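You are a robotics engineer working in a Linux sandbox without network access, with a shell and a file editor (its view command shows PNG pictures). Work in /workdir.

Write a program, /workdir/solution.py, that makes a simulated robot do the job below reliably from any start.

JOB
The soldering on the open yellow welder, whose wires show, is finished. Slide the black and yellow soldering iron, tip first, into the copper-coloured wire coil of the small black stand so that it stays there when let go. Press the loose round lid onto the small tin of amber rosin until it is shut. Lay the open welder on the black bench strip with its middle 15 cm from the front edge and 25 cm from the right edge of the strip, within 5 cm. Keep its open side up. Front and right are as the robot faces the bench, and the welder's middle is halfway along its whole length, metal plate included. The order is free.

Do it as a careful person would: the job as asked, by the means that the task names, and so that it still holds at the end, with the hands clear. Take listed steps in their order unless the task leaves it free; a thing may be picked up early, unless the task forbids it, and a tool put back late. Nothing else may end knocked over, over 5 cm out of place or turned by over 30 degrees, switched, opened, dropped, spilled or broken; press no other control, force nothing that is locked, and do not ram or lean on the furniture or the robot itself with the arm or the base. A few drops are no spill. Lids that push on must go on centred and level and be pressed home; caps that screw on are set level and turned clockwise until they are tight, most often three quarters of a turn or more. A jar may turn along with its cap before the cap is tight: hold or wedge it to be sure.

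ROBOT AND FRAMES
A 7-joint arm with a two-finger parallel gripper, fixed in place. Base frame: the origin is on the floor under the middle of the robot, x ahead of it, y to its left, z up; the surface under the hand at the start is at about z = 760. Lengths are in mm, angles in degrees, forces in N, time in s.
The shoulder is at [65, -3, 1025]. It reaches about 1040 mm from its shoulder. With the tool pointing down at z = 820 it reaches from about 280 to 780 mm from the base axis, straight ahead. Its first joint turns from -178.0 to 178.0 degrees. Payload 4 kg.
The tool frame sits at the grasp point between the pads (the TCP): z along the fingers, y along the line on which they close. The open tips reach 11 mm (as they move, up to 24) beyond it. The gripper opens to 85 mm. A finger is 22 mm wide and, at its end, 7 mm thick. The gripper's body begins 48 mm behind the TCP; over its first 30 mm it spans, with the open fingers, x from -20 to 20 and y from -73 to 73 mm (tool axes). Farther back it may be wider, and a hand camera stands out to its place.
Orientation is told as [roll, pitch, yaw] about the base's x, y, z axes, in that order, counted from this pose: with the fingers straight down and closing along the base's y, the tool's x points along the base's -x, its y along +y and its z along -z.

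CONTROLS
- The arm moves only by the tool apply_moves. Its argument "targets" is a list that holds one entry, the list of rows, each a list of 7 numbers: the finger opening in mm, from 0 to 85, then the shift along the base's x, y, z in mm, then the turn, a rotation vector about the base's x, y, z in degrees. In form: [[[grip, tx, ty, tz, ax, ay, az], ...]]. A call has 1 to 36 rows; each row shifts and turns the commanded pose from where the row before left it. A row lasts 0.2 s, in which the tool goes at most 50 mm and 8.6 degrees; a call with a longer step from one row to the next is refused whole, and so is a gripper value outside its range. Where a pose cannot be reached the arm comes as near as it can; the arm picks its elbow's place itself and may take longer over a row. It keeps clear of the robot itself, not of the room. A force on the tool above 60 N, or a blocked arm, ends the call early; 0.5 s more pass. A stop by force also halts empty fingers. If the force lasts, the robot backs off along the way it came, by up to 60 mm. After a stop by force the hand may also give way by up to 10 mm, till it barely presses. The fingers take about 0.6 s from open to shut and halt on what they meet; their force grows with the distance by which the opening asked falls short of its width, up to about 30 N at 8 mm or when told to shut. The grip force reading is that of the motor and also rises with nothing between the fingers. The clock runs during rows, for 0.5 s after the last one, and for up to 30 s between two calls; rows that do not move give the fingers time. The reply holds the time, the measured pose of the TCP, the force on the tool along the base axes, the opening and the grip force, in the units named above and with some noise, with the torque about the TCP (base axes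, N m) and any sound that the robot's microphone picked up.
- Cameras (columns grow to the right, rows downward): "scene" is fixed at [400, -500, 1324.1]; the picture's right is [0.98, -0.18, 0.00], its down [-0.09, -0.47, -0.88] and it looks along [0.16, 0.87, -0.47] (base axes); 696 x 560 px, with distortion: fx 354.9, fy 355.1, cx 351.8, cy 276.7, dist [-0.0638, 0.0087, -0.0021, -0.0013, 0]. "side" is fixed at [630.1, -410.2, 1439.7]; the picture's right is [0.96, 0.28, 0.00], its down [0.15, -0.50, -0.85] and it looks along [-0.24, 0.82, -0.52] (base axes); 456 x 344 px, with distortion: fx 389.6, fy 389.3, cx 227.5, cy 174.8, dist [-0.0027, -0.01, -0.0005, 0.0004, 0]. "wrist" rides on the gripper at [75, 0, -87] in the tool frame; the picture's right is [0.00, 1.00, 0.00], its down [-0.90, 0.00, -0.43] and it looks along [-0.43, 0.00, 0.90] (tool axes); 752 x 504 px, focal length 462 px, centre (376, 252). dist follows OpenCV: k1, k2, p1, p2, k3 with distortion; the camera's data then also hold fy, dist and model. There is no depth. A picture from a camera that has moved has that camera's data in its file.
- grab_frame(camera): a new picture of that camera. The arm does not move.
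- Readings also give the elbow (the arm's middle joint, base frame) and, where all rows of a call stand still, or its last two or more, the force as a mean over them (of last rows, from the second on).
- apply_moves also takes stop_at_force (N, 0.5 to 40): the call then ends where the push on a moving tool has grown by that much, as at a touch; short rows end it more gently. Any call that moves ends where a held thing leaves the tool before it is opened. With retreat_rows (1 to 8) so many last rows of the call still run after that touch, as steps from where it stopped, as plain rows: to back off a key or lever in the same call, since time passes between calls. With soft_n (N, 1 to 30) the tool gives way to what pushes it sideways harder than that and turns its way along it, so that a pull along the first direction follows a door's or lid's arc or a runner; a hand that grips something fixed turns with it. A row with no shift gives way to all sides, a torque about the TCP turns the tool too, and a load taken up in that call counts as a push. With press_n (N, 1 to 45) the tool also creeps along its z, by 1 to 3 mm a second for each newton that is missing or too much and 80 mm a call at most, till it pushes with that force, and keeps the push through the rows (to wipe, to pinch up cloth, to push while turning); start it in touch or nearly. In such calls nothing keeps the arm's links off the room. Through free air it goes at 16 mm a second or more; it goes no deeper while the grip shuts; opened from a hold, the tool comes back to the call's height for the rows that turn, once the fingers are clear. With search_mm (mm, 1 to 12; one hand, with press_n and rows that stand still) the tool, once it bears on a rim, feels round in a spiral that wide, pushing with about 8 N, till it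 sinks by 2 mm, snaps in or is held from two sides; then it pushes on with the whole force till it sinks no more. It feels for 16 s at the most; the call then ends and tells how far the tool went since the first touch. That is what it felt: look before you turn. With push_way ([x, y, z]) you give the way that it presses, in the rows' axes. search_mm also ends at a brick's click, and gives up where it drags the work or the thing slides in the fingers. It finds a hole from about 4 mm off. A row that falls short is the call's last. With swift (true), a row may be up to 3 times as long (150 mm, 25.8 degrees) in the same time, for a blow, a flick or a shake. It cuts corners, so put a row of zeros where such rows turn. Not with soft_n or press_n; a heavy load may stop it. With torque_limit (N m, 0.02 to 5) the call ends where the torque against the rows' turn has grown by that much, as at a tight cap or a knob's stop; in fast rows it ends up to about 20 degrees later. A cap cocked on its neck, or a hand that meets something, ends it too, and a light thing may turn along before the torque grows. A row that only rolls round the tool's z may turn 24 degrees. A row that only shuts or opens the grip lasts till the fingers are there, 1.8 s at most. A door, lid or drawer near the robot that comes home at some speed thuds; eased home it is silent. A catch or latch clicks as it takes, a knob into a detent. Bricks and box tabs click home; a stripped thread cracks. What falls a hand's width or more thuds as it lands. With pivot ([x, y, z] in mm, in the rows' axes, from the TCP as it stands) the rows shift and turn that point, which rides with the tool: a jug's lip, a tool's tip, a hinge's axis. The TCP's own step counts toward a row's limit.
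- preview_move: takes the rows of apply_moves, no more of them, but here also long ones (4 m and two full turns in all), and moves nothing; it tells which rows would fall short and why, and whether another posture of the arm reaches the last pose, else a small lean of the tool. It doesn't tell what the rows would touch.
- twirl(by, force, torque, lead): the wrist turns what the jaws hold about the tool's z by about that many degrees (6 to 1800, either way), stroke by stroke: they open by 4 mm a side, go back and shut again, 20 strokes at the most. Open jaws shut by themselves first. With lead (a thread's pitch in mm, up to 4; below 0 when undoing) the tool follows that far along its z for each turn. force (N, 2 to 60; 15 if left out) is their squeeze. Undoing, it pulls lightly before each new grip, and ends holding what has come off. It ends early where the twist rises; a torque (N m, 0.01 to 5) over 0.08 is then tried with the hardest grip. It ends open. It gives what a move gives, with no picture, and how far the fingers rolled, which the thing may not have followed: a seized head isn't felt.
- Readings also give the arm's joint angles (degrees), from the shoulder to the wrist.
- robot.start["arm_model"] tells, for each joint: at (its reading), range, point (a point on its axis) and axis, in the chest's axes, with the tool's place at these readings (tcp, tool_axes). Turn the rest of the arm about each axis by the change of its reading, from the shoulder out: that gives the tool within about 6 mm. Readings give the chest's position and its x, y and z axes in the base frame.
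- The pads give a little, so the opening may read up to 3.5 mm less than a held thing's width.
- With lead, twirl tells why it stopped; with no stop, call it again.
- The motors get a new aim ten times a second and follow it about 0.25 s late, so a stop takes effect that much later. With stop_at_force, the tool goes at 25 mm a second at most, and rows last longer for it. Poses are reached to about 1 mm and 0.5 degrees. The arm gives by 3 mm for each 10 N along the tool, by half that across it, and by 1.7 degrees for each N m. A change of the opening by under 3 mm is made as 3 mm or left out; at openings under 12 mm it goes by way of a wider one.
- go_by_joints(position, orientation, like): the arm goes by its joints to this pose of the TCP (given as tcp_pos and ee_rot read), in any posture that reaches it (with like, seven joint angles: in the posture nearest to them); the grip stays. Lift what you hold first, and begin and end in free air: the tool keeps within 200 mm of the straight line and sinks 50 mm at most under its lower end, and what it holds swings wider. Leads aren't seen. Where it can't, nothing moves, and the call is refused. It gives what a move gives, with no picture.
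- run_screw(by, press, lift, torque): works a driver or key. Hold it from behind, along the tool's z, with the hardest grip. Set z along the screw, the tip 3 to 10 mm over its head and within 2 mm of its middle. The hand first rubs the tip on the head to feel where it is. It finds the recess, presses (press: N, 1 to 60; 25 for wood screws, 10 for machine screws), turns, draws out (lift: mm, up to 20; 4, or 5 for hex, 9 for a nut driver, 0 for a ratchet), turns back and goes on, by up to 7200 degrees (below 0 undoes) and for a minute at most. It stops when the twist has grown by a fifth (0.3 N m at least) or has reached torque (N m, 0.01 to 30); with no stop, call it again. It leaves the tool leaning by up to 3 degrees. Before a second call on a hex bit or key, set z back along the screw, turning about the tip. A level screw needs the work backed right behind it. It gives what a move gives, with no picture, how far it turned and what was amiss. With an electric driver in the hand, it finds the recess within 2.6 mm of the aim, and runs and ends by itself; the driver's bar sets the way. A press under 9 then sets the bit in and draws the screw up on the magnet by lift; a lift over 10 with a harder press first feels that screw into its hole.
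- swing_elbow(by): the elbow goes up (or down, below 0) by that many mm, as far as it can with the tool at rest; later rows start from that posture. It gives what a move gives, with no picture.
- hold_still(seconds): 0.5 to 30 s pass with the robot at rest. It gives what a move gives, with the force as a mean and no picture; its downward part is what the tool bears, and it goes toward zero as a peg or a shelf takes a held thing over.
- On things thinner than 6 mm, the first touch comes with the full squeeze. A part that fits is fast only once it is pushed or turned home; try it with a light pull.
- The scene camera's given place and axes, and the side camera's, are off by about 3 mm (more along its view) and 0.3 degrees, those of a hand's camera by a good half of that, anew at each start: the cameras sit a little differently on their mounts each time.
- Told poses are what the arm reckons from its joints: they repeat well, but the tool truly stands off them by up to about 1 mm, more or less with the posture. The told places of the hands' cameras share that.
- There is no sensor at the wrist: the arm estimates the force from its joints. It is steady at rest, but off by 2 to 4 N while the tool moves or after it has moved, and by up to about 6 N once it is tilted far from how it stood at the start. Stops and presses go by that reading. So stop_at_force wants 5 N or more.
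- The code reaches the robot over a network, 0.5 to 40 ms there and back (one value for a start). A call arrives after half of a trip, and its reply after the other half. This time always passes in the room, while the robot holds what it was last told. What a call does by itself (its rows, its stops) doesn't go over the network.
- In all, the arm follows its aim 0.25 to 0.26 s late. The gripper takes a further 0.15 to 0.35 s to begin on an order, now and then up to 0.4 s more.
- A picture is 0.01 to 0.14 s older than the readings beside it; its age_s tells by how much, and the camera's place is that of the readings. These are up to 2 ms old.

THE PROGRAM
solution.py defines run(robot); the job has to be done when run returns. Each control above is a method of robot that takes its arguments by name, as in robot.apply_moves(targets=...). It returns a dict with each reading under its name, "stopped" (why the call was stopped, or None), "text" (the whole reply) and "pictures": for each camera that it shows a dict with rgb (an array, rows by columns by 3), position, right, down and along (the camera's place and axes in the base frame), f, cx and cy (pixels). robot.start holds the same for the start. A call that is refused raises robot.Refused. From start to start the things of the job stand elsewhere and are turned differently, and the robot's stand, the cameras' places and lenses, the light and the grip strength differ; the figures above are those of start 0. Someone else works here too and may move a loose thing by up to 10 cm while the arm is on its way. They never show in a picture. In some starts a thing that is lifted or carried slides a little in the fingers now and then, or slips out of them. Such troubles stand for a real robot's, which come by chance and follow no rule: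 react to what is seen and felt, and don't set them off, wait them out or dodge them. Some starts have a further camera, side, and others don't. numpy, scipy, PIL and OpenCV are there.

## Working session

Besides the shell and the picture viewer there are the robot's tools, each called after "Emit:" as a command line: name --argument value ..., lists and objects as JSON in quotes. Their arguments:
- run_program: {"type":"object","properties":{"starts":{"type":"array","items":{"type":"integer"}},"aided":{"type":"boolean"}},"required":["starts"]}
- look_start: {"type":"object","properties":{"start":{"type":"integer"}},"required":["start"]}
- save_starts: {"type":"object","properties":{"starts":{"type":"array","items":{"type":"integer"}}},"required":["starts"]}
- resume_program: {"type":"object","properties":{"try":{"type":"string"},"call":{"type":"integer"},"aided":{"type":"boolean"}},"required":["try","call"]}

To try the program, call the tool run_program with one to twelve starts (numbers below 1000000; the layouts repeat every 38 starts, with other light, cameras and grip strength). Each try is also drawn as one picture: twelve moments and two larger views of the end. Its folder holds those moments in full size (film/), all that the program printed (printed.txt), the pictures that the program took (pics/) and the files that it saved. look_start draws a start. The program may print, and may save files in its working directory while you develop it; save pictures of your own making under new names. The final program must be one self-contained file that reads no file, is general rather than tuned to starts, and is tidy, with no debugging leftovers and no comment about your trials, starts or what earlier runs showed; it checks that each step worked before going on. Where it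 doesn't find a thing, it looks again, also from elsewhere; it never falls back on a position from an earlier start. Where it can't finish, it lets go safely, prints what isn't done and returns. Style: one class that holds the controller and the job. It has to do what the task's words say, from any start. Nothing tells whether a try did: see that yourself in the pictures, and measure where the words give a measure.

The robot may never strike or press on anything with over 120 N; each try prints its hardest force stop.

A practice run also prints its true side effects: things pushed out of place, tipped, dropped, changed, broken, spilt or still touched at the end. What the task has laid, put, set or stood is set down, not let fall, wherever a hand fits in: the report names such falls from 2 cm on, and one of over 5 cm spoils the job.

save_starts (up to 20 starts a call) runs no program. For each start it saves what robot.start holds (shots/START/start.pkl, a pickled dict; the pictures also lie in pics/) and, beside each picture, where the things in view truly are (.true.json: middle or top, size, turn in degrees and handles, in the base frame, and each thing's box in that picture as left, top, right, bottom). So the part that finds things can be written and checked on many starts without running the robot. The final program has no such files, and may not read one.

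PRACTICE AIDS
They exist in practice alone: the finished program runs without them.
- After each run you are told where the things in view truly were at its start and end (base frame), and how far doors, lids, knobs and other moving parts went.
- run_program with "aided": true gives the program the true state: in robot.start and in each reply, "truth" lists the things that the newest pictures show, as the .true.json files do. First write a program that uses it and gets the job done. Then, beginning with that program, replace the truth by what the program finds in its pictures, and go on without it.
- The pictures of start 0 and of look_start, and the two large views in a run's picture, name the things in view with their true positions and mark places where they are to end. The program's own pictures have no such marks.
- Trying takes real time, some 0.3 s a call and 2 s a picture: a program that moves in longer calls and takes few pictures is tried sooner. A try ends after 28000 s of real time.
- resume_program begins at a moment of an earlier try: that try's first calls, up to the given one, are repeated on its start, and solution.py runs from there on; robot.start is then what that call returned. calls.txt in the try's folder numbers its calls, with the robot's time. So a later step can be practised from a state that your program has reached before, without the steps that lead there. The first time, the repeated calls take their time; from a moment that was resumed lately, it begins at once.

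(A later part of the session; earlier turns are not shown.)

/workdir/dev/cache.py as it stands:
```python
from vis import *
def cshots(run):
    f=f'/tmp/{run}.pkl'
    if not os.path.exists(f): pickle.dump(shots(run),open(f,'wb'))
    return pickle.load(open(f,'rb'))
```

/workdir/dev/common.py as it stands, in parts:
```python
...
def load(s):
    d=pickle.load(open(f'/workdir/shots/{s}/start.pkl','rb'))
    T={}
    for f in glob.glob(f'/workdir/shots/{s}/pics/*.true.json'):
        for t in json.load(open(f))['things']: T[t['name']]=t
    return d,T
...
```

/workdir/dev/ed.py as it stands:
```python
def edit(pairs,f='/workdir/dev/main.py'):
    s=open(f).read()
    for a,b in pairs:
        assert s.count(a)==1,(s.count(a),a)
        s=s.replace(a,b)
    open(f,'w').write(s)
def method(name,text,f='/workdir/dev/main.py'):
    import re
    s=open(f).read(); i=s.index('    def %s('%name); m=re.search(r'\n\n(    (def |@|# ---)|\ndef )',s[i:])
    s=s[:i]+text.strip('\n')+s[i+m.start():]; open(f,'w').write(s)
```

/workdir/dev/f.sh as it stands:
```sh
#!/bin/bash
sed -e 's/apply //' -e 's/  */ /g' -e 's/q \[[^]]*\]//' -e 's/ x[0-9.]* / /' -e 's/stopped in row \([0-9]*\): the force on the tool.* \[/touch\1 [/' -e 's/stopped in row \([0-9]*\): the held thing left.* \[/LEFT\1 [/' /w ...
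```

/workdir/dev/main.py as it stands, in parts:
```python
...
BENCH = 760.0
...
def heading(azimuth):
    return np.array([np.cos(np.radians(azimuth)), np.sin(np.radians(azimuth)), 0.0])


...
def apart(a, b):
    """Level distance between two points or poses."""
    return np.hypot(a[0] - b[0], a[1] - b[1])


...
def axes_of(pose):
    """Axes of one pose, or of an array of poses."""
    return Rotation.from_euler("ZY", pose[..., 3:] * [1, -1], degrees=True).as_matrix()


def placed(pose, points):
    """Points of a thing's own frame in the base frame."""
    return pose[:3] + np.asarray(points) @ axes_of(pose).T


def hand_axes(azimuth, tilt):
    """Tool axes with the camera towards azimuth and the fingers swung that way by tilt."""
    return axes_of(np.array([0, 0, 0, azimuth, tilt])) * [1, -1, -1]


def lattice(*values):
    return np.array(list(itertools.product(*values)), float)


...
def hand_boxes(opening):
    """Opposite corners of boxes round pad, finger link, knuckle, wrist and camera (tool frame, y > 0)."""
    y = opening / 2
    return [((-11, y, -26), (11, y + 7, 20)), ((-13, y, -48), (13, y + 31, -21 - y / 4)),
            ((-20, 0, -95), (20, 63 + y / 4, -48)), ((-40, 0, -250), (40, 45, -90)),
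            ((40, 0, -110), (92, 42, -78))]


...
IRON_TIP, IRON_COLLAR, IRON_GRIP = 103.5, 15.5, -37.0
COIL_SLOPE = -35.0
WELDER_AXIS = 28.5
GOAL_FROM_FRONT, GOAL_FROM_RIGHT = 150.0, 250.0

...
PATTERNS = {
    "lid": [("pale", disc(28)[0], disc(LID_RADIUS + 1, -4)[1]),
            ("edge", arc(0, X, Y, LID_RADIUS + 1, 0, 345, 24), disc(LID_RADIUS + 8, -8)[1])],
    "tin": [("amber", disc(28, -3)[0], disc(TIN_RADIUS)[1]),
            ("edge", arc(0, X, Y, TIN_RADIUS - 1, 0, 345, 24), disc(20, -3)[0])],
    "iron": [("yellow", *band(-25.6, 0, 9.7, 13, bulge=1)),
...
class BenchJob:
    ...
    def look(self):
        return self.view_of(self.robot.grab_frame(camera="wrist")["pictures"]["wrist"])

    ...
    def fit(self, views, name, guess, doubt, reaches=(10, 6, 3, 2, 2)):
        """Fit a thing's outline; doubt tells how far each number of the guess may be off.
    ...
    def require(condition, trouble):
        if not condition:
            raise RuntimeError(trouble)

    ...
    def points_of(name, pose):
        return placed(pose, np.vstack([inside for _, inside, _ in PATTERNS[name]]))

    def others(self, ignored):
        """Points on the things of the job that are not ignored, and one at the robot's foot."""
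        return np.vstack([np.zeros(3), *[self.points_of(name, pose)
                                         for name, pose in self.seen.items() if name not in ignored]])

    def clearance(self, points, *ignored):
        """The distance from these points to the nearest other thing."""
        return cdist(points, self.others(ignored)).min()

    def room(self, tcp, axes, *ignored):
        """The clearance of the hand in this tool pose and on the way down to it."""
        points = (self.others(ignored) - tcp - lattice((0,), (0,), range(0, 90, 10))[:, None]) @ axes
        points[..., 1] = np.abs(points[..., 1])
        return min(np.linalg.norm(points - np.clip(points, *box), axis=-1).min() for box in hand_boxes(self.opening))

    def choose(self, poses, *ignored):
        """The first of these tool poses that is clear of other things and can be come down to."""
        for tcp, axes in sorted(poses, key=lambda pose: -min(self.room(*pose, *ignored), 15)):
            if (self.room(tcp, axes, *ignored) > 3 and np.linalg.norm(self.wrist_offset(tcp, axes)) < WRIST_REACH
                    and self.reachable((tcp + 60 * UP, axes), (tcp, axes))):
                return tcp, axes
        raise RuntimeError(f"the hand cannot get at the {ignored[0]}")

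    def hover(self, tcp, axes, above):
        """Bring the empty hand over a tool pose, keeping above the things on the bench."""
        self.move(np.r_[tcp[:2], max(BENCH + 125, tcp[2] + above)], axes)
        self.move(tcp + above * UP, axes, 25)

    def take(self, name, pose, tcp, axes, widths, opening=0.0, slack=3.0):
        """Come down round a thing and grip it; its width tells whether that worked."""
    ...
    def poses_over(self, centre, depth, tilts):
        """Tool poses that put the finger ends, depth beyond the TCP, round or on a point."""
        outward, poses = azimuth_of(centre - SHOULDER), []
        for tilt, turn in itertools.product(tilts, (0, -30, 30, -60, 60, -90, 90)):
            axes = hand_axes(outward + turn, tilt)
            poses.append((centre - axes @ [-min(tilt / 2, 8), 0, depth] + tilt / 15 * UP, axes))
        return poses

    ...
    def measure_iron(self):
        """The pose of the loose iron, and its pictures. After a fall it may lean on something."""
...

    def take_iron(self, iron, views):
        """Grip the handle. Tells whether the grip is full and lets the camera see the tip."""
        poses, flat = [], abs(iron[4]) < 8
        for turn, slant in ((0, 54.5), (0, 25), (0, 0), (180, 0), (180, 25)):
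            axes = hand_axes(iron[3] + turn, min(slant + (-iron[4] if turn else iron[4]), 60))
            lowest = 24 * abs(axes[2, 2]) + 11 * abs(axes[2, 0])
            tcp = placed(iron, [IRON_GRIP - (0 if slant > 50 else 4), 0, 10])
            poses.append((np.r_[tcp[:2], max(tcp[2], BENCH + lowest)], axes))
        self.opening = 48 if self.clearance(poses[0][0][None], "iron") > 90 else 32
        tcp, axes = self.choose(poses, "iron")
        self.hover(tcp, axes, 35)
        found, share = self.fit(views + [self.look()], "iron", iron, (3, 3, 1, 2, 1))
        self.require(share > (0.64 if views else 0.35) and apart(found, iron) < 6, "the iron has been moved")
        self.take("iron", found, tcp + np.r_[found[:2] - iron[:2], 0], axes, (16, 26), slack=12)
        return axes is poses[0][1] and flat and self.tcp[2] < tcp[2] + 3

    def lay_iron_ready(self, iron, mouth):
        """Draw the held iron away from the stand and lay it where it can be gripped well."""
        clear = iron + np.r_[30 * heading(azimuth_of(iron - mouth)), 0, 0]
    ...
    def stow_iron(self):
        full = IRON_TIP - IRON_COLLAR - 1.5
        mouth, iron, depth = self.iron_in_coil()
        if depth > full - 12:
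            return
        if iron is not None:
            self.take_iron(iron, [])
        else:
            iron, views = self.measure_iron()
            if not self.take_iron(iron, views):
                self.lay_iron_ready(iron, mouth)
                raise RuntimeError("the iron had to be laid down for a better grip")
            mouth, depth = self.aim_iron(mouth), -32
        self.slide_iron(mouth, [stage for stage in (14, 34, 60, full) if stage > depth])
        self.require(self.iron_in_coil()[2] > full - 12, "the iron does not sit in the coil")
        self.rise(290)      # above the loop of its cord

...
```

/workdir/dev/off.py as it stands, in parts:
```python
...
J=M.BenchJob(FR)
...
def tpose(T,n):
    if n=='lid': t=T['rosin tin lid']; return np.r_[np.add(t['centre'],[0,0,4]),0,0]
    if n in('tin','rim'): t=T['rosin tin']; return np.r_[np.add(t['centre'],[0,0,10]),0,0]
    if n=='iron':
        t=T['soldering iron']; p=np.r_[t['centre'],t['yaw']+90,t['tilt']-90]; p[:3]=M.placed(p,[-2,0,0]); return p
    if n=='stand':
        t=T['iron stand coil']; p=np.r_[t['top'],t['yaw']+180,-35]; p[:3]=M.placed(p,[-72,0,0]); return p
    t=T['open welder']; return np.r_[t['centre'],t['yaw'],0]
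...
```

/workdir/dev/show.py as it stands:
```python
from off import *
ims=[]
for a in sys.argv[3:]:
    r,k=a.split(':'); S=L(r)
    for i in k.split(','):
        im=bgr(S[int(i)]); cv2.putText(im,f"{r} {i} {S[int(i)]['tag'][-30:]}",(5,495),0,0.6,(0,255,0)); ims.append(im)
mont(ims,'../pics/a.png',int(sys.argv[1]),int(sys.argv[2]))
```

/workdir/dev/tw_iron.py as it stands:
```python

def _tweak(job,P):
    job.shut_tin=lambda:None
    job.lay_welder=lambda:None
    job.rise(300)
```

```bash
cd /workdir/dev; cat > p33.py <<'EOF'
from ed import *
method('take_iron','''
    def take_iron(self, iron, views):
        """Grip the handle. Tells whether the grip is full and lets the camera see the tip."""
        poses, flat = [], abs(iron[4]) < 8
        for along in (IRON_GRIP, 9, -68):
            for turn, slant in ((0, 54.5), (0, 25), (0, 0), (180, 0), (180, 25)):
                axes = hand_axes(iron[3] + turn, min(slant + (-iron[4] if turn else iron[4]), 60))
                lowest = 24 * abs(axes[2, 2]) + 11 * abs(axes[2, 0])
                tcp = placed(iron, [along - (0 if slant > 50 else 4), 0, 10])
                poses.append((np.r_[tcp[:2], max(tcp[2], BENCH + lowest)], axes))
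        self.opening = 48 if self.clearance(poses[0][0][None], "iron") > 90 else 32
        tcp, axes = self.choose(poses, "iron")
        self.hover(tcp, axes, 35)
        found, share = self.fit(views + [self.look()], "iron", iron, (3, 3, 1, 2, 1))
        self.require(share > (0.64 if views else 0.35) and apart(found, iron) < 6, "the iron has been moved")
        self.take("iron", found, tcp + np.r_[found[:2] - iron[:2], 0], axes, (16, 28), slack=12)
        return axes is poses[0][1] and flat and self.tcp[2] < tcp[2] + 3
''')
edit([('''            iron, views = self.measure_iron()
''','''            self.seen.setdefault("iron", mouth)     # leaning on the stand, it escapes a survey
            iron, views = self.measure_iron()
''')])
EOF
PYTHONPATH=. python p33.py
cat > t30.py <<'EOF'
from off import *
import json,glob
np.set_printoptions(suppress=True,precision=0,linewidth=200)
for s in range(38):
    T={}
    for f in glob.glob(f'/workdir/shots/{s}/pics/*.true.json'):
        d=json.load(open(f)); d=d if isinstance(d,list) else d.get('things',d)
        for t in d: T[t['name']]=t
    S=T['black bench strip']; f=S['yaw']+90; c=np.array(S['top'])
    if 'rosin tin lid' not in T: T['rosin tin lid']={'centre':c-130*M.heading(f-90)-55*M.heading(f)+[0,0,4]}
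    J.seen={n:tpose(T,n) for n in M.PATTERNS}
    lid,tin=J.seen['lid'],J.seen['tin']
    J.opening=85; a=[J.room(*p,'lid') for p in J.poses_over(lid[:3]-8*M.UP,17.5,(0,))]
    J.opening=0; b=[J.room(*p,'lid','tin') for p in J.poses_over(tin[:3],17.5,(0,))]
    J.opening=85; b2=[J.room(*p,'lid','tin') for p in J.poses_over(tin[:3],17.5,(0,))]
    J.opening=0; e=[J.room(*p,'lid','tin') for p in J.poses_over(tin[:3]+3*M.UP,24,(0,))]
    if min(a[:3]+b2[:3]+e[:3])<25: print(s,np.array(a),np.array(b),np.array(b2),np.array(e))
EOF
python t30.py
```

```text
0 [30. 16. 54. 16. 54. 30. 30.] [ 80.  80.  80.  58. 102.  65. 115.] [ 69.  73.  72.  58. 102.  65. 115.] [ 82.  82.  82.  64. 105.  70. 120.]
1 [120. 104. 152. 105. 157. 112. 125.] [32. 31. 30. 30. 31. 31. 31.] [32. 31. 22. 30. 14. 26. 26.] [41. 40. 37. 39. 36. 36. 36.]
10 [ 56.  57.  75.  78. 105.  80. 107.] [16. 18. 43. 30. 60. 30. 54.] [10.  5. 43. 30. 60. 30. 54.] [22. 23. 45. 34. 62. 39. 57.]
11 [37. 60. 16. 43. 14. 21. 21.] [174. 165. 189. 165. 191. 144. 176.] [168. 154. 189. 154. 191. 144. 170.] [175. 166. 192. 166. 194. 147. 176.]
12 [151. 151. 170. 145. 187. 127. 178.] [32. 32. 42. 49. 32. 55. 32.] [16. 17. 32. 38. 32. 61. 32.] [36. 36. 49. 51. 41. 56. 41.]
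13 [ 72.  83.  75.  85. 101.  89. 127.] [36. 28. 59. 26. 69. 33. 51.] [27. 16. 53. 19. 69. 33. 51.] [39. 31. 65. 30. 72. 42. 53.]
19 [ 99. 113. 101. 102. 122. 106. 153.] [51. 39. 69. 40. 70. 43. 43.] [39. 25. 65. 24. 70. 38. 38.] [59. 42. 72. 43. 73. 45. 45.]
20 [151. 151. 170. 145. 187. 127. 178.] [36. 26. 31. 27. 30. 38. 38.] [36. 18. 31. 14. 30. 37. 37.] [45. 31. 40. 32. 39. 41. 41.]
24 [152. 152. 171. 149. 188. 127. 176.] [15. 14. 30. 24. 30. 49. 30.] [13.  0. 30. 21. 30. 49. 30.] [20. 20. 40. 26. 39. 51. 39.]
29 [50. 43. 78. 49. 97. 76. 78.] [32. 31. 37. 34. 65. 32. 74.] [19. 25. 34. 34. 65. 32. 74.] [36. 35. 40. 43. 67. 41. 76.]
33 [15.  5. 39.  7. 50. 27. 27.] [244. 244. 257. 238. 272. 211. 256.] [236. 234. 257. 234. 272. 211. 256.] [245. 245. 259. 240. 274. 213. 258.]
```

```bash
cd /workdir/dev; cat > p34.py <<'EOF'
from ed import *
method('room','''
    def room(self, tcp, axes, *ignored):
        """The clearance of the hand in this tool pose and on the way down to it."""
        points = (self.others(ignored) - tcp - lattice((0,), (0,), range(0, 90, 10))[:, None]) @ axes
        points[..., 1] = np.abs(points[..., 1])
        return min(np.linalg.norm(points - np.clip(points, *box), axis=-1).min()
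                   for box in hand_boxes(85 if self.held else self.opening))
''')
edit([("*ignored), 15)):","*ignored), 20)):")])
EOF
PYTHONPATH=. python p34.py; cat main.py harness.py tw_iron.py > ../solution.py
```

```text
(no output)
```

Emit:
resume_program --try "023_start51" --call 172 --aided true

```text
start 51: the program ran to its end; ended at 370 s after 95 calls; force stops 0; side effects: none; picture: runs/026_start51/film.png
truly, at the start (base frame, mm): soldering iron middle [532.0, 290.0, 773.0], turned 54.0 degrees; iron stand coil top [389.0, 530.0, 795.0], turned -136.0 degrees; rosin tin middle [296.0, 579.0, 770.0], turned -12.0 degrees; open welder middle [717.0, 330.0, 786.0], turned -34.0 degrees; black bench strip top [258.0, 527.0, 760.0], turned -45.0 degrees; rosin tin lid middle [127.0, 580.0, 764.0], turned -45.0 degrees; iron stand middle [367.0, 509.0, 804.0], turned -45.0 degrees; heater plate middle [393.0, 664.0, 771.0], turned -47.0 degrees
truly, at the end (base frame, mm): soldering iron middle [338.0, 479.0, 840.0], turned -53.0 degrees; iron stand coil top [388.0, 534.0, 795.0], turned -133.0 degrees; rosin tin middle [295.0, 586.0, 770.0], turned -13.0 degrees; open welder middle [717.0, 330.0, 786.0], turned -34.0 degrees; black bench strip top [258.0, 527.0, 760.0], turned -45.0 degrees; iron stand middle [368.0, 512.0, 804.0], turned -42.0 degrees; rosin tin lid middle [295.0, 586.0, 779.0], turned -59.0 degrees; iron cord middle [614.0, 600.0, 1005.0]; heater plate middle [393.0, 664.0, 771.0], turned -47.0 degrees; short screw middle [555.0, 478.0, 762.0], turned -25.0 degrees; long-nose pliers middle [587.0, 564.0, 766.0], turned 10.0 degrees; pliers handle middle [558.0, 587.0, 766.0], turned to 0.0 degrees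 (shut 0.0, open 28.0); heater plate middle [454.0, 700.0, 771.0], turned -45.0 degrees
truly, parts that move: pliers handle turns from 0 (shut) to 28 (open) degrees: 0 at the start, 0 to 0 on the way, 0 at the end; driver socket switch turns from -12 (shut) to 12 (open) degrees: 12 at the start, 12 to 12 on the way, 12 at the end; iron socket switch turns from -12 (shut) to 12 (open) degrees: -12 at the start, -12 to -12 on the way, -12 at the end
Setback: the iron had to be laid down for a better grip.
Done: the tin is shut, the iron is in its stand and the welder is in its place.
t 370.2 calls 95 pics 26 cpu 18
```

Emit:
resume_program --try "023_start57" --call 105 --aided true

```text
start 57: the program ran to its end; ended at 266 s after 87 calls; force stops 0; side effects: none; picture: runs/027_start57/film.png
truly, at the start (base frame, mm): soldering iron middle [497.0, 255.0, 773.0], turned 54.0 degrees; iron stand coil top [354.0, 495.0, 795.0], turned -136.0 degrees; rosin tin middle [289.0, 567.0, 770.0], turned -30.0 degrees; open welder middle [681.0, 294.0, 786.0], turned -34.0 degrees; black bench strip top [223.0, 492.0, 760.0], turned -45.0 degrees; stripped cord end middle [726.0, 206.0, 763.0], turned 162.0 degrees; short screw middle [520.0, 442.0, 762.0], turned -25.0 degrees; iron stand middle [332.0, 474.0, 804.0], turned -45.0 degrees; cord tail middle [781.0, 197.0, 766.0]; solder wire middle [696.0, 396.0, 761.0], turned -45.0 degrees; housing screw middle [649.0, 441.0, 762.0], turned 85.0 degrees; short screw middle [620.0, 467.0, 762.0], turned -49.0 degrees
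truly, at the end (base frame, mm): soldering iron middle [300.0, 443.0, 840.0], turned -50.0 degrees; iron stand coil top [354.0, 495.0, 795.0], turned -136.0 degrees; rosin tin middle [290.0, 568.0, 770.0], turned -29.0 degrees; open welder middle [681.0, 294.0, 786.0], turned -34.0 degrees; black bench strip top [223.0, 492.0, 760.0], turned -45.0 degrees; iron stand middle [332.0, 474.0, 804.0], turned -45.0 degrees; rosin tin lid middle [290.0, 568.0, 779.0], turned -56.0 degrees; heater plate middle [358.0, 629.0, 771.0], turned -47.0 degrees; iron cord middle [611.0, 557.0, 1053.0]; short screw middle [520.0, 442.0, 762.0], turned -25.0 degrees; long-nose pliers middle [552.0, 529.0, 766.0], turned 10.0 degrees; pliers handle middle [523.0, 551.0, 766.0], turned to 0.0 degrees (shut 0.0, open 28.0); heater plate middle [419.0, 665.0, 771.0], turned -45.0 degrees
truly, parts that move: pliers handle turns from 0 (shut) to 28 (open) degrees: 0 at the start, 0 to 0 on the way, 0 at the end; iron socket switch turns from -12 (shut) to 12 (open) degrees: -12 at the start, -12 to -12 on the way, -12 at the end
Setback: the iron had to be laid down for a better grip.
Done: the tin is shut, the iron is in its stand and the welder is in its place.
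t 265.8 calls 87 pics 24 cpu 11
```

```bash
cd /workdir/dev; ./f.sh 023_start50 150 | sed -n '/DROP lid/,/iron_in_coil/p' | grep -v "look_from\|fit lid\|pic .*look_at" | head -110
```

```text
!! DROP lid [327.7 315.2 810.1 49.9 8. ]
38 52.7 put_lid_on/hook_lid/move [326.7 313.8 819.9] F [-1.3 -0.3 -0.2] w 80.0 
39 54.2 put_lid_on/hook_lid/move [326.7 313.8 819.9] F [-1.4 -0.4 -0.2] w 0.0 
40 55.4 let_go/rise/move [326.9 313.3 860.3] F [ 0.9 0.2 -1.7] w 0.0 
 match lid [324.7 311.8 768. -0.3 0. ] 0.89 err [ 0.7 0.8 -16. ]
 match lid [324.3 310.6 776.9 0. 0. ] 0.90 err [ 0.3 -0.4 -7.1]
50 65.6 press_lid/hover/move [324. 310.6 885. ] F [-0.1 0.7 -0.1] w 0.0 
51 66.9 press_lid/hover/move [324.1 310.2 814.3] F [0.9 0.4 0.9] w 0.0 
52 68.6 shut_tin/press_lid/press_down [324.8 311. 810.4] F [-0.6 -0.5 9.3] w 0.0 
!! moved rosin tin lid [324.0, 311.0, 780.0] -78.0 -> [325.0, 314.0, 780.0] -78.0 12
53 71.5 shut_tin/press_lid/press_down [325.8 312.9 809.6] F [-5.4 -5.8 42.7] w 0.0 
54 73.3 shut_tin/press_lid/move [323.9 310.7 859.5] F [-0.8 1.3 -1.4] w 0.0 
 match lid [326. 313.6 768. 0.6 0. ] 0.86 err [ 1. 0.6 -17. ]
 match lid [325.6 312.4 777.6 0. 0. ] 0.89 err [ 0.6 -0.6 -7.4]
!! FAIL the lid is not home
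 match lid [325.8 313.7 768. 0.3 0. ] 0.86 err [ 0.8 0.7 -17. ]
 match lid [325.5 312.4 777.7 0. 0. ] 0.89 err [ 0.5 -0.6 -7.3]
70 90.0 take_lid/hover/move [295.1 278.4 884.6] F [ 1. 1.2 -0.2] w 85.2 
71 91.3 take_lid/hover/move [294.8 278.1 831.5] F [ 0.6 0.4 -0.5] w 85.2 
72 92.4 shut_tin/take_lid/move [326.4 315.4 824.1] F [-1.1 -0.3 -0.7] w 85.2 
73 94.5 take/feel/move [326.7 314.8 794.1] F [1.3 0.9 0.6] w 85.2 
74 96.2 take_lid/take/set_opening [326.6 314.9 794.4] F [1.2 0.9 0.9] w 64.8 
75 97.7 _run_code/shut_tin/move [326.4 314.8 823.6] F [-0.1 0. -1.4] w 64.8 
76 99.2 lay_down/carry/move [247. 394.9 823. ] F [ 0.1 -1.1 -0.2] w 64.8 
77 101.9 lay_down/feel/move [247.5 395.5 784.8] F [ 1.8 0.6 -1.4] w 64.8  !! touch11 []
78 103.4 lay_down/feel/move [247.5 394.9 783. ] F [-0.9 0.6 7.1] w 64.8 
79 105.0 lay_down/release/set_opening [247.4 394.6 783. ] F [0.3 1.5 0.3] w 85.2 
80 106.5 lay_down/release/move [246.8 394.6 833.9] F [-0.5 0.3 -1.4] w 85.2 
 match lid [246.3 393.9 768. -6.1 0. ] 0.92 err [ 1.3 1.9 -5. ]
 match lid [246.1 393. 771.4 0. 0. ] 0.74 err [ 1.1 1. -1.6]
 match tin [340.3 330.8 780. 1. 0. ] 1.00 err [0.3 0.8 0. ]
92 119.0 take_lid/hover/move [225.3 350.2 884.4] F [0.6 0.5 0.3] w 85.2 
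93 120.3 take_lid/hover/move [225.7 350.7 821.6] F [-1.9 0.5 -0.1] w 85.2 
94 121.5 shut_tin/take_lid/move [246.1 394. 814. ] F [-0.7 -1.4 -0.4] w 85.2 
95 123.6 take/feel/move [246.3 394. 783.5] F [ 1.2 -0.2 1.7] w 85.2 
96 125.4 take_lid/take/set_opening [246.4 394.2 785.1] F [ 0.6 -0.9 3.7] w 65.5 
 pic 20 _run_code/shut_tin/put_lid_on
 lid_shows_at [-2.3 0.9 12.2] [([246.0, 393.0, 770.0], 10), ([340.0, 330.0, 770.0], 0)]
98 127.0 shut_tin/put_lid_on/move [246.1 393.9 813.6] F [ 0.7 0.2 -3. ] w 65.5 
100 128.6 view_from/carry/move [246. 394.1 886.6] F [ 0. 0.3 -1.2] w 65.5 
101 130.5 view_from/carry/move [311.1 295.8 886.4] F [ 0.2 1.5 -1.8] w 65.5 
102 131.8 view_from/carry/move [310.9 296.8 830.1] F [0.7 0.9 1.3] w 65.5 
 pic 21 put_lid_on/sight_tin/view_from
 fit tin [340.2 330.2 779.8 1. 0. ] 0.84 err [ 0.2 0.2 -0.2]
 lid_shows_at [-3.7 -0.1 12. ] [([310.0, 295.0, 815.0], 10), ([340.0, 330.0, 770.0], 0)]
104 133.4 put_lid_on/hook_lid/move [336.3 325.8 818.4] F [ 0.5 -0.8 0. ] w 65.5 
105 134.3 hook_lid/settle/move [336.7 326.5 812.1] F [0.6 0.4 0.9] w 65.5 
!! moved rosin tin [340.0, 330.0, 770.0] -132.0 -> [345.0, 335.0, 770.0] -132.0 0
106 137.6 put_lid_on/hook_lid/move [344.8 335.6 798.3] F [-0.7 -1.1 3. ] w 65.5 
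107 138.9 shut_tin/put_lid_on/press_down [345.5 336.3 796.7] F [-0.6 0.6 6.8] w 65.5 
 pic 22 _run_code/shut_tin/put_lid_on
 lid_shows_at [-4.4 0. 11.8] [([344.0, 335.0, 781.0], 4), ([344.0, 335.0, 770.0], 0)]
109 140.0 put_lid_on/settle/move [345.1 335.5 807.6] F [ 0.4 -0.3 -1.1] w 65.5 
110 140.9 put_lid_on/settle/move [345.5 336.5 810.9] F [-0.4 0.7 -1.1] w 65.5 
111 142.2 view_from/carry/move [309.9 295.2 830.4] F [ 1.5 -0.3 -0.9] w 65.5 
 pic 23 put_lid_on/sight_tin/view_from
 fit tin [344.2 334.6 779.7 1. 0. ] 0.96 err [ 0.2 -0.4 -0.3]
 lid_shows_at [-4.7 0.4 11.7] [([309.0, 294.0, 815.0], 5), ([344.0, 335.0, 770.0], 0)]
!! FAIL the lid has slid in the fingers
113 144.0 lay_down/carry/move [245.3 394.8 830.4] F [ 0.8 -0.7 -0.2] w 65.5 
114 146.9 lay_down/feel/move [245.7 394.4 785.1] F [0. 0.4 2.1] w 65.5  !! touch12 []
115 148.4 lay_down/feel/move [245.8 394.3 785.1] F [-0.6 -0.1 -1.1] w 65.5  !! touch5 []
116 149.5 lay_down/release/set_opening [245.8 394.3 785.1] F [-0.5 0. -1.4] w 85.2 
117 151.0 lay_down/release/move [245.6 394.7 840.4] F [ 0. -0.1 -2.2] w 85.2 
118 151.9 let_go/rise/move [245.6 394. 859.7] F [-0.7 0.1 -1.9] w 85.2 
 match lid [246.2 394.1 768. -4.1 0. ] 0.91 err [ 1.2 1.1 -5. ]
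 match lid [246.2 393.4 770.9 0. 0. ] 0.77 err [ 1.2 0.4 -2.1]
127 160.9 take_lid/hover/move [225.5 351.8 885.3] F [1.3 2.9 0.3] w 85.2 
128 162.2 take_lid/hover/move [225.2 351.3 821. ] F [0.1 1.5 0.1] w 85.2 
129 163.3 shut_tin/take_lid/move [246.7 395. 813.1] F [-0.4 -0.3 -1.6] w 85.2 
130 165.2 take/feel/move [246.1 394.3 783.4] F [-0.1 1.1 0.8] w 85.2 
131 167.0 take_lid/take/set_opening [247. 394.3 784.8] F [-0.4 -0.8 3. ] w 65.5 
132 168.6 _run_code/shut_tin/move [246.2 394.6 813.5] F [-0.4 1.1 -1.7] w 65.5 
133 169.5 lay_down/carry/move [245.4 395.1 812.4] F [ 0.1 -0.2 -1.7] w 65.5 
134 171.5 lay_down/feel/move [245.2 394.6 785.4] F [-1.1 -0.1 1.3] w 65.5  !! touch7 []
135 173.0 lay_down/feel/move [245.9 395.4 785.1] F [-0.9 1. 1. ] w 65.5  !! touch5 []
136 174.1 lay_down/release/set_opening [245.8 395.4 785.1] F [-1.2 1.2 0.4] w 85.2 
137 175.6 lay_down/release/move [245.9 395.3 840. ] F [ 0.6 -0.1 -1.9] w 85.2 
 match lid [246. 395.3 768. -3.4 0. ] 0.90 err [ 1. 1.3 -5. ]
 match lid [246.1 394.4 771. 0. 0. ] 0.77 err [ 1.1 0.4 -2. ]
 match tin [344.7 335.1 780. -0.5 0. ] 1.00 err [0.7 0.1 0. ]
149 188.7 take_lid/hover/move [224.9 353. 885. ] F [ 1.7 -0.6 -0.4] w 85.2 
150 190.1 take_lid/hover/move [225.2 352.4 821.2] F [0.5 1.2 0. ] w 85.2 
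151 191.2 shut_tin/take_lid/move [245.9 396. 813.5] F [-0.3 0.8 -0.4] w 85.2 
152 193.1 take/feel/move [246.2 395.4 783.4] F [0. 1.5 1. ] w 85.2 
153 194.7 take_lid/take/set_opening [246.6 395.8 784.9] F [0.3 0.3 3.4] w 65.5 
 pic 29 _run_code/shut_tin/put_lid_on
 lid_shows_at [-2.6 0.7 12.2] [([245.0, 394.0, 770.0], 10), ([344.0, 335.0, 770.0], 0)]
155 196.4 shut_tin/put_lid_on/move [246.2 395.4 813.5] F [ 0.1 -0.1 -2.1] w 65.5 
157 197.9 view_from/carry/move [246. 395.1 887.4] F [ 0.9 0.4 -1.9] w 65.5 
158 199.8 view_from/carry/move [314.8 300. 886.7] F [ 0.1 0.8 -0.1] w 65.5 
159 201.2 view_from/carry/move [314.8 300.7 830.1] F [ 1.1 -0.7 1.9] w 65.5 
 pic 30 put_lid_on/sight_tin/view_from
 fit tin [344.2 334.7 779.8 -0.5 0. ] 0.88 err [ 0.2 -0.3 -0.2]
 lid_shows_at [-4. -0. 11.9] [([313.0, 299.0, 815.0], 10), ([344.0, 335.0, 770.0], 0)]
161 202.7 put_lid_on/hook_lid/move [340.2 331. 818.8] F [-1.7 0.4 0.2] w 65.5 
162 203.6 hook_lid/settle/move [340.4 330.3 811.8] F [-0.3 1.4 0.2] w 65.5 
!! moved rosin tin [344.0, 335.0, 770.0] -134.0 -> [349.0, 340.0, 770.0] -135.0 0
163 206.9 put_lid_on/hook_lid/move [348.9 340.8 799.1] F [0.8 2. 2.9] w 65.5 
164 208.3 shut_tin/put_lid_on/press_down [348.9 340.9 797.7] F [-0.4 1.6 6.2] w 65.5 
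 pic 31 _run_code/shut_tin/put_lid_on
 lid_shows_at [-3.8 0.3 12. ] [([348.0, 339.0, 782.0], 7), ([349.0, 340.0, 770.0], 0)]
166 210.4 put_lid_on/release/set_opening [348.7 340.2 798.4] F [-0.5 1.8 -0.1] w 85.2 
167 211.9 put_lid_on/release/move [348.7 340.2 850.3] F [ 0.2 0.5 -2. ] w 85.2 
 match lid [348.7 340.3 768. 4.5 0. ] 0.76 err [ 1.7 1.3 -18. ]
 match lid [347.3 338.9 784.8 0. 0. ] 0.96 err [ 0.3 -0.1 -1.2]
!! FAIL the lid lies askew
 match lid [348.8 340. 768. 2.3 0. ] 0.77 err [ 1.8 1. -18. ]
 match lid [347.3 338.7 784.6 0. 0. ] 0.96 err [ 0.3 -0.3 -1.4]
182 227.1 take_lid/hover/move [316.6 303.1 886. ] F [ 0.6 0.4 -1.7] w 85.2 
```

```bash
cd /workdir/dev; ./f.sh 023_start50 150 | sed -n '/DROP lid/,/press_lid/p' | grep "lid \|pic" | head -12; python show.py 2 700 023_start50:11,12
```

```text
!! DROP lid [327.7 315.2 810.1 49.9 8. ]
 pic 11 locate/look_at/look_from
 match lid [324.7 311.8 768. -0.3 0. ] 0.89 err [ 0.7 0.8 -16. ]
 pic 12 measure_lid/look_at/look_from
 match lid [324.3 310.6 776.9 0. 0. ] 0.90 err [ 0.3 -0.4 -7.1]
 fit lid [324. 311.3 781.4 0. 4.1] 0.65 err [-0. 0.3 -2.6]
 fit lid [324.1 311. 780.9 45. 6.3] 0.72 err [ 0.1 0. -3.1]
 fit lid [324.1 311. 782.1 90. 5.7] 0.75 err [ 0.1 0. -1.9]
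 fit lid [324.3 311.4 780.8 135. -0.3] 0.63 err [ 0.3 0.4 -3.2]
```

View /workdir/pics/a.png

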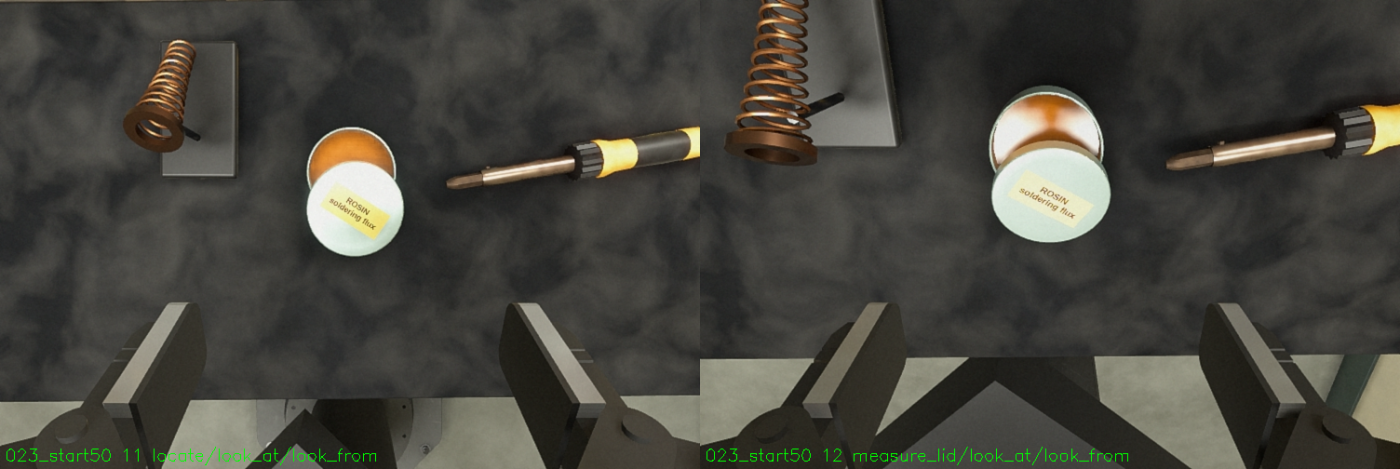

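```bash
cd /workdir/dev; cat > p35.py <<'EOF'
from ed import *
edit([("""COIL_SLOPE = -35.0
""","""COIL_SLOPE = -35.0
STAND_FOOT = lattice(range(-18, 78, 15), (-26, 0, 26), (-67,)) @ axes_of(np.array([0, 0, 0, 0, COIL_SLOPE]))
"""),
("""        return placed(pose, np.vstack([inside for _, inside, _ in PATTERNS[name]]))
""","""        parts = [inside for _, inside, _ in PATTERNS[name]]
        return placed(pose, np.vstack(parts + [STAND_FOOT] if name == "stand" else parts))
""")])
EOF
PYTHONPATH=. python p35.py; python t30.py; sed -i 's/_SEED=1/_SEED=2/' tw_trouble.py; cat main.py harness.py tw_trouble.py > ../solution.py
```

```text
0 [30. 16. 54. 16. 54. 30. 30.] [ 80.  80.  80.  58. 102.  65. 110.] [ 69.  73.  72.  58.  96.  65. 115.] [ 82.  82.  82.  64. 105.  70. 111.]
1 [120. 104. 152. 105. 157. 112. 125.] [32. 31. 30. 30. 31. 31. 31.] [32. 31. 22. 30. 14. 26. 26.] [41. 40. 37. 39. 36. 36. 36.]
10 [ 56.  57.  75.  78. 105.  80. 107.] [16. 18. 43. 30. 54. 30. 53.] [10.  5. 33. 19. 57. 30. 42.] [22. 23. 45. 34. 56. 39. 55.]
11 [37. 60. 16. 43. 14. 21. 21.] [174. 165. 189. 165. 191. 144. 176.] [167. 154. 189. 154. 191. 144. 169.] [175. 166. 192. 166. 194. 147. 176.]
12 [141. 138. 165. 145. 187. 127. 177.] [32. 32. 42. 49. 32. 55. 32.] [16. 17. 32. 38. 32. 61. 32.] [36. 36. 49. 51. 41. 56. 41.]
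13 [ 72.  83.  75.  85. 101.  89. 127.] [36. 28. 59. 26. 63. 33. 51.] [26. 16. 37. 19. 58. 33. 45.] [39. 31. 63. 30. 65. 42. 53.]
19 [ 99. 113. 101. 102. 122. 106. 153.] [51. 39. 59. 40. 60. 43. 43.] [23. 22. 41. 24. 64. 38. 38.] [59. 42. 61. 43. 62. 45. 45.]
20 [141. 138. 165. 145. 187. 127. 177.] [36. 26. 31. 27. 30. 38. 38.] [36. 18. 31. 14. 30. 37. 37.] [45. 31. 40. 32. 39. 41. 41.]
24 [143. 139. 169. 145. 188. 127. 173.] [15. 14. 30. 24. 30. 48. 30.] [13.  0. 27. 20. 30. 38. 30.] [20. 20. 40. 26. 39. 51. 39.]
29 [50. 43. 78. 49. 97. 76. 78.] [32. 31. 37. 34. 61. 32. 61.] [19. 24. 34. 34. 60. 32. 67.] [36. 35. 40. 43. 63. 41. 63.]
33 [15.  5. 39.  7. 50. 27. 27.] [239. 237. 257. 236. 272. 211. 252.] [231. 223. 257. 226. 272. 211. 248.] [242. 240. 259. 239. 274. 213. 255.]
```

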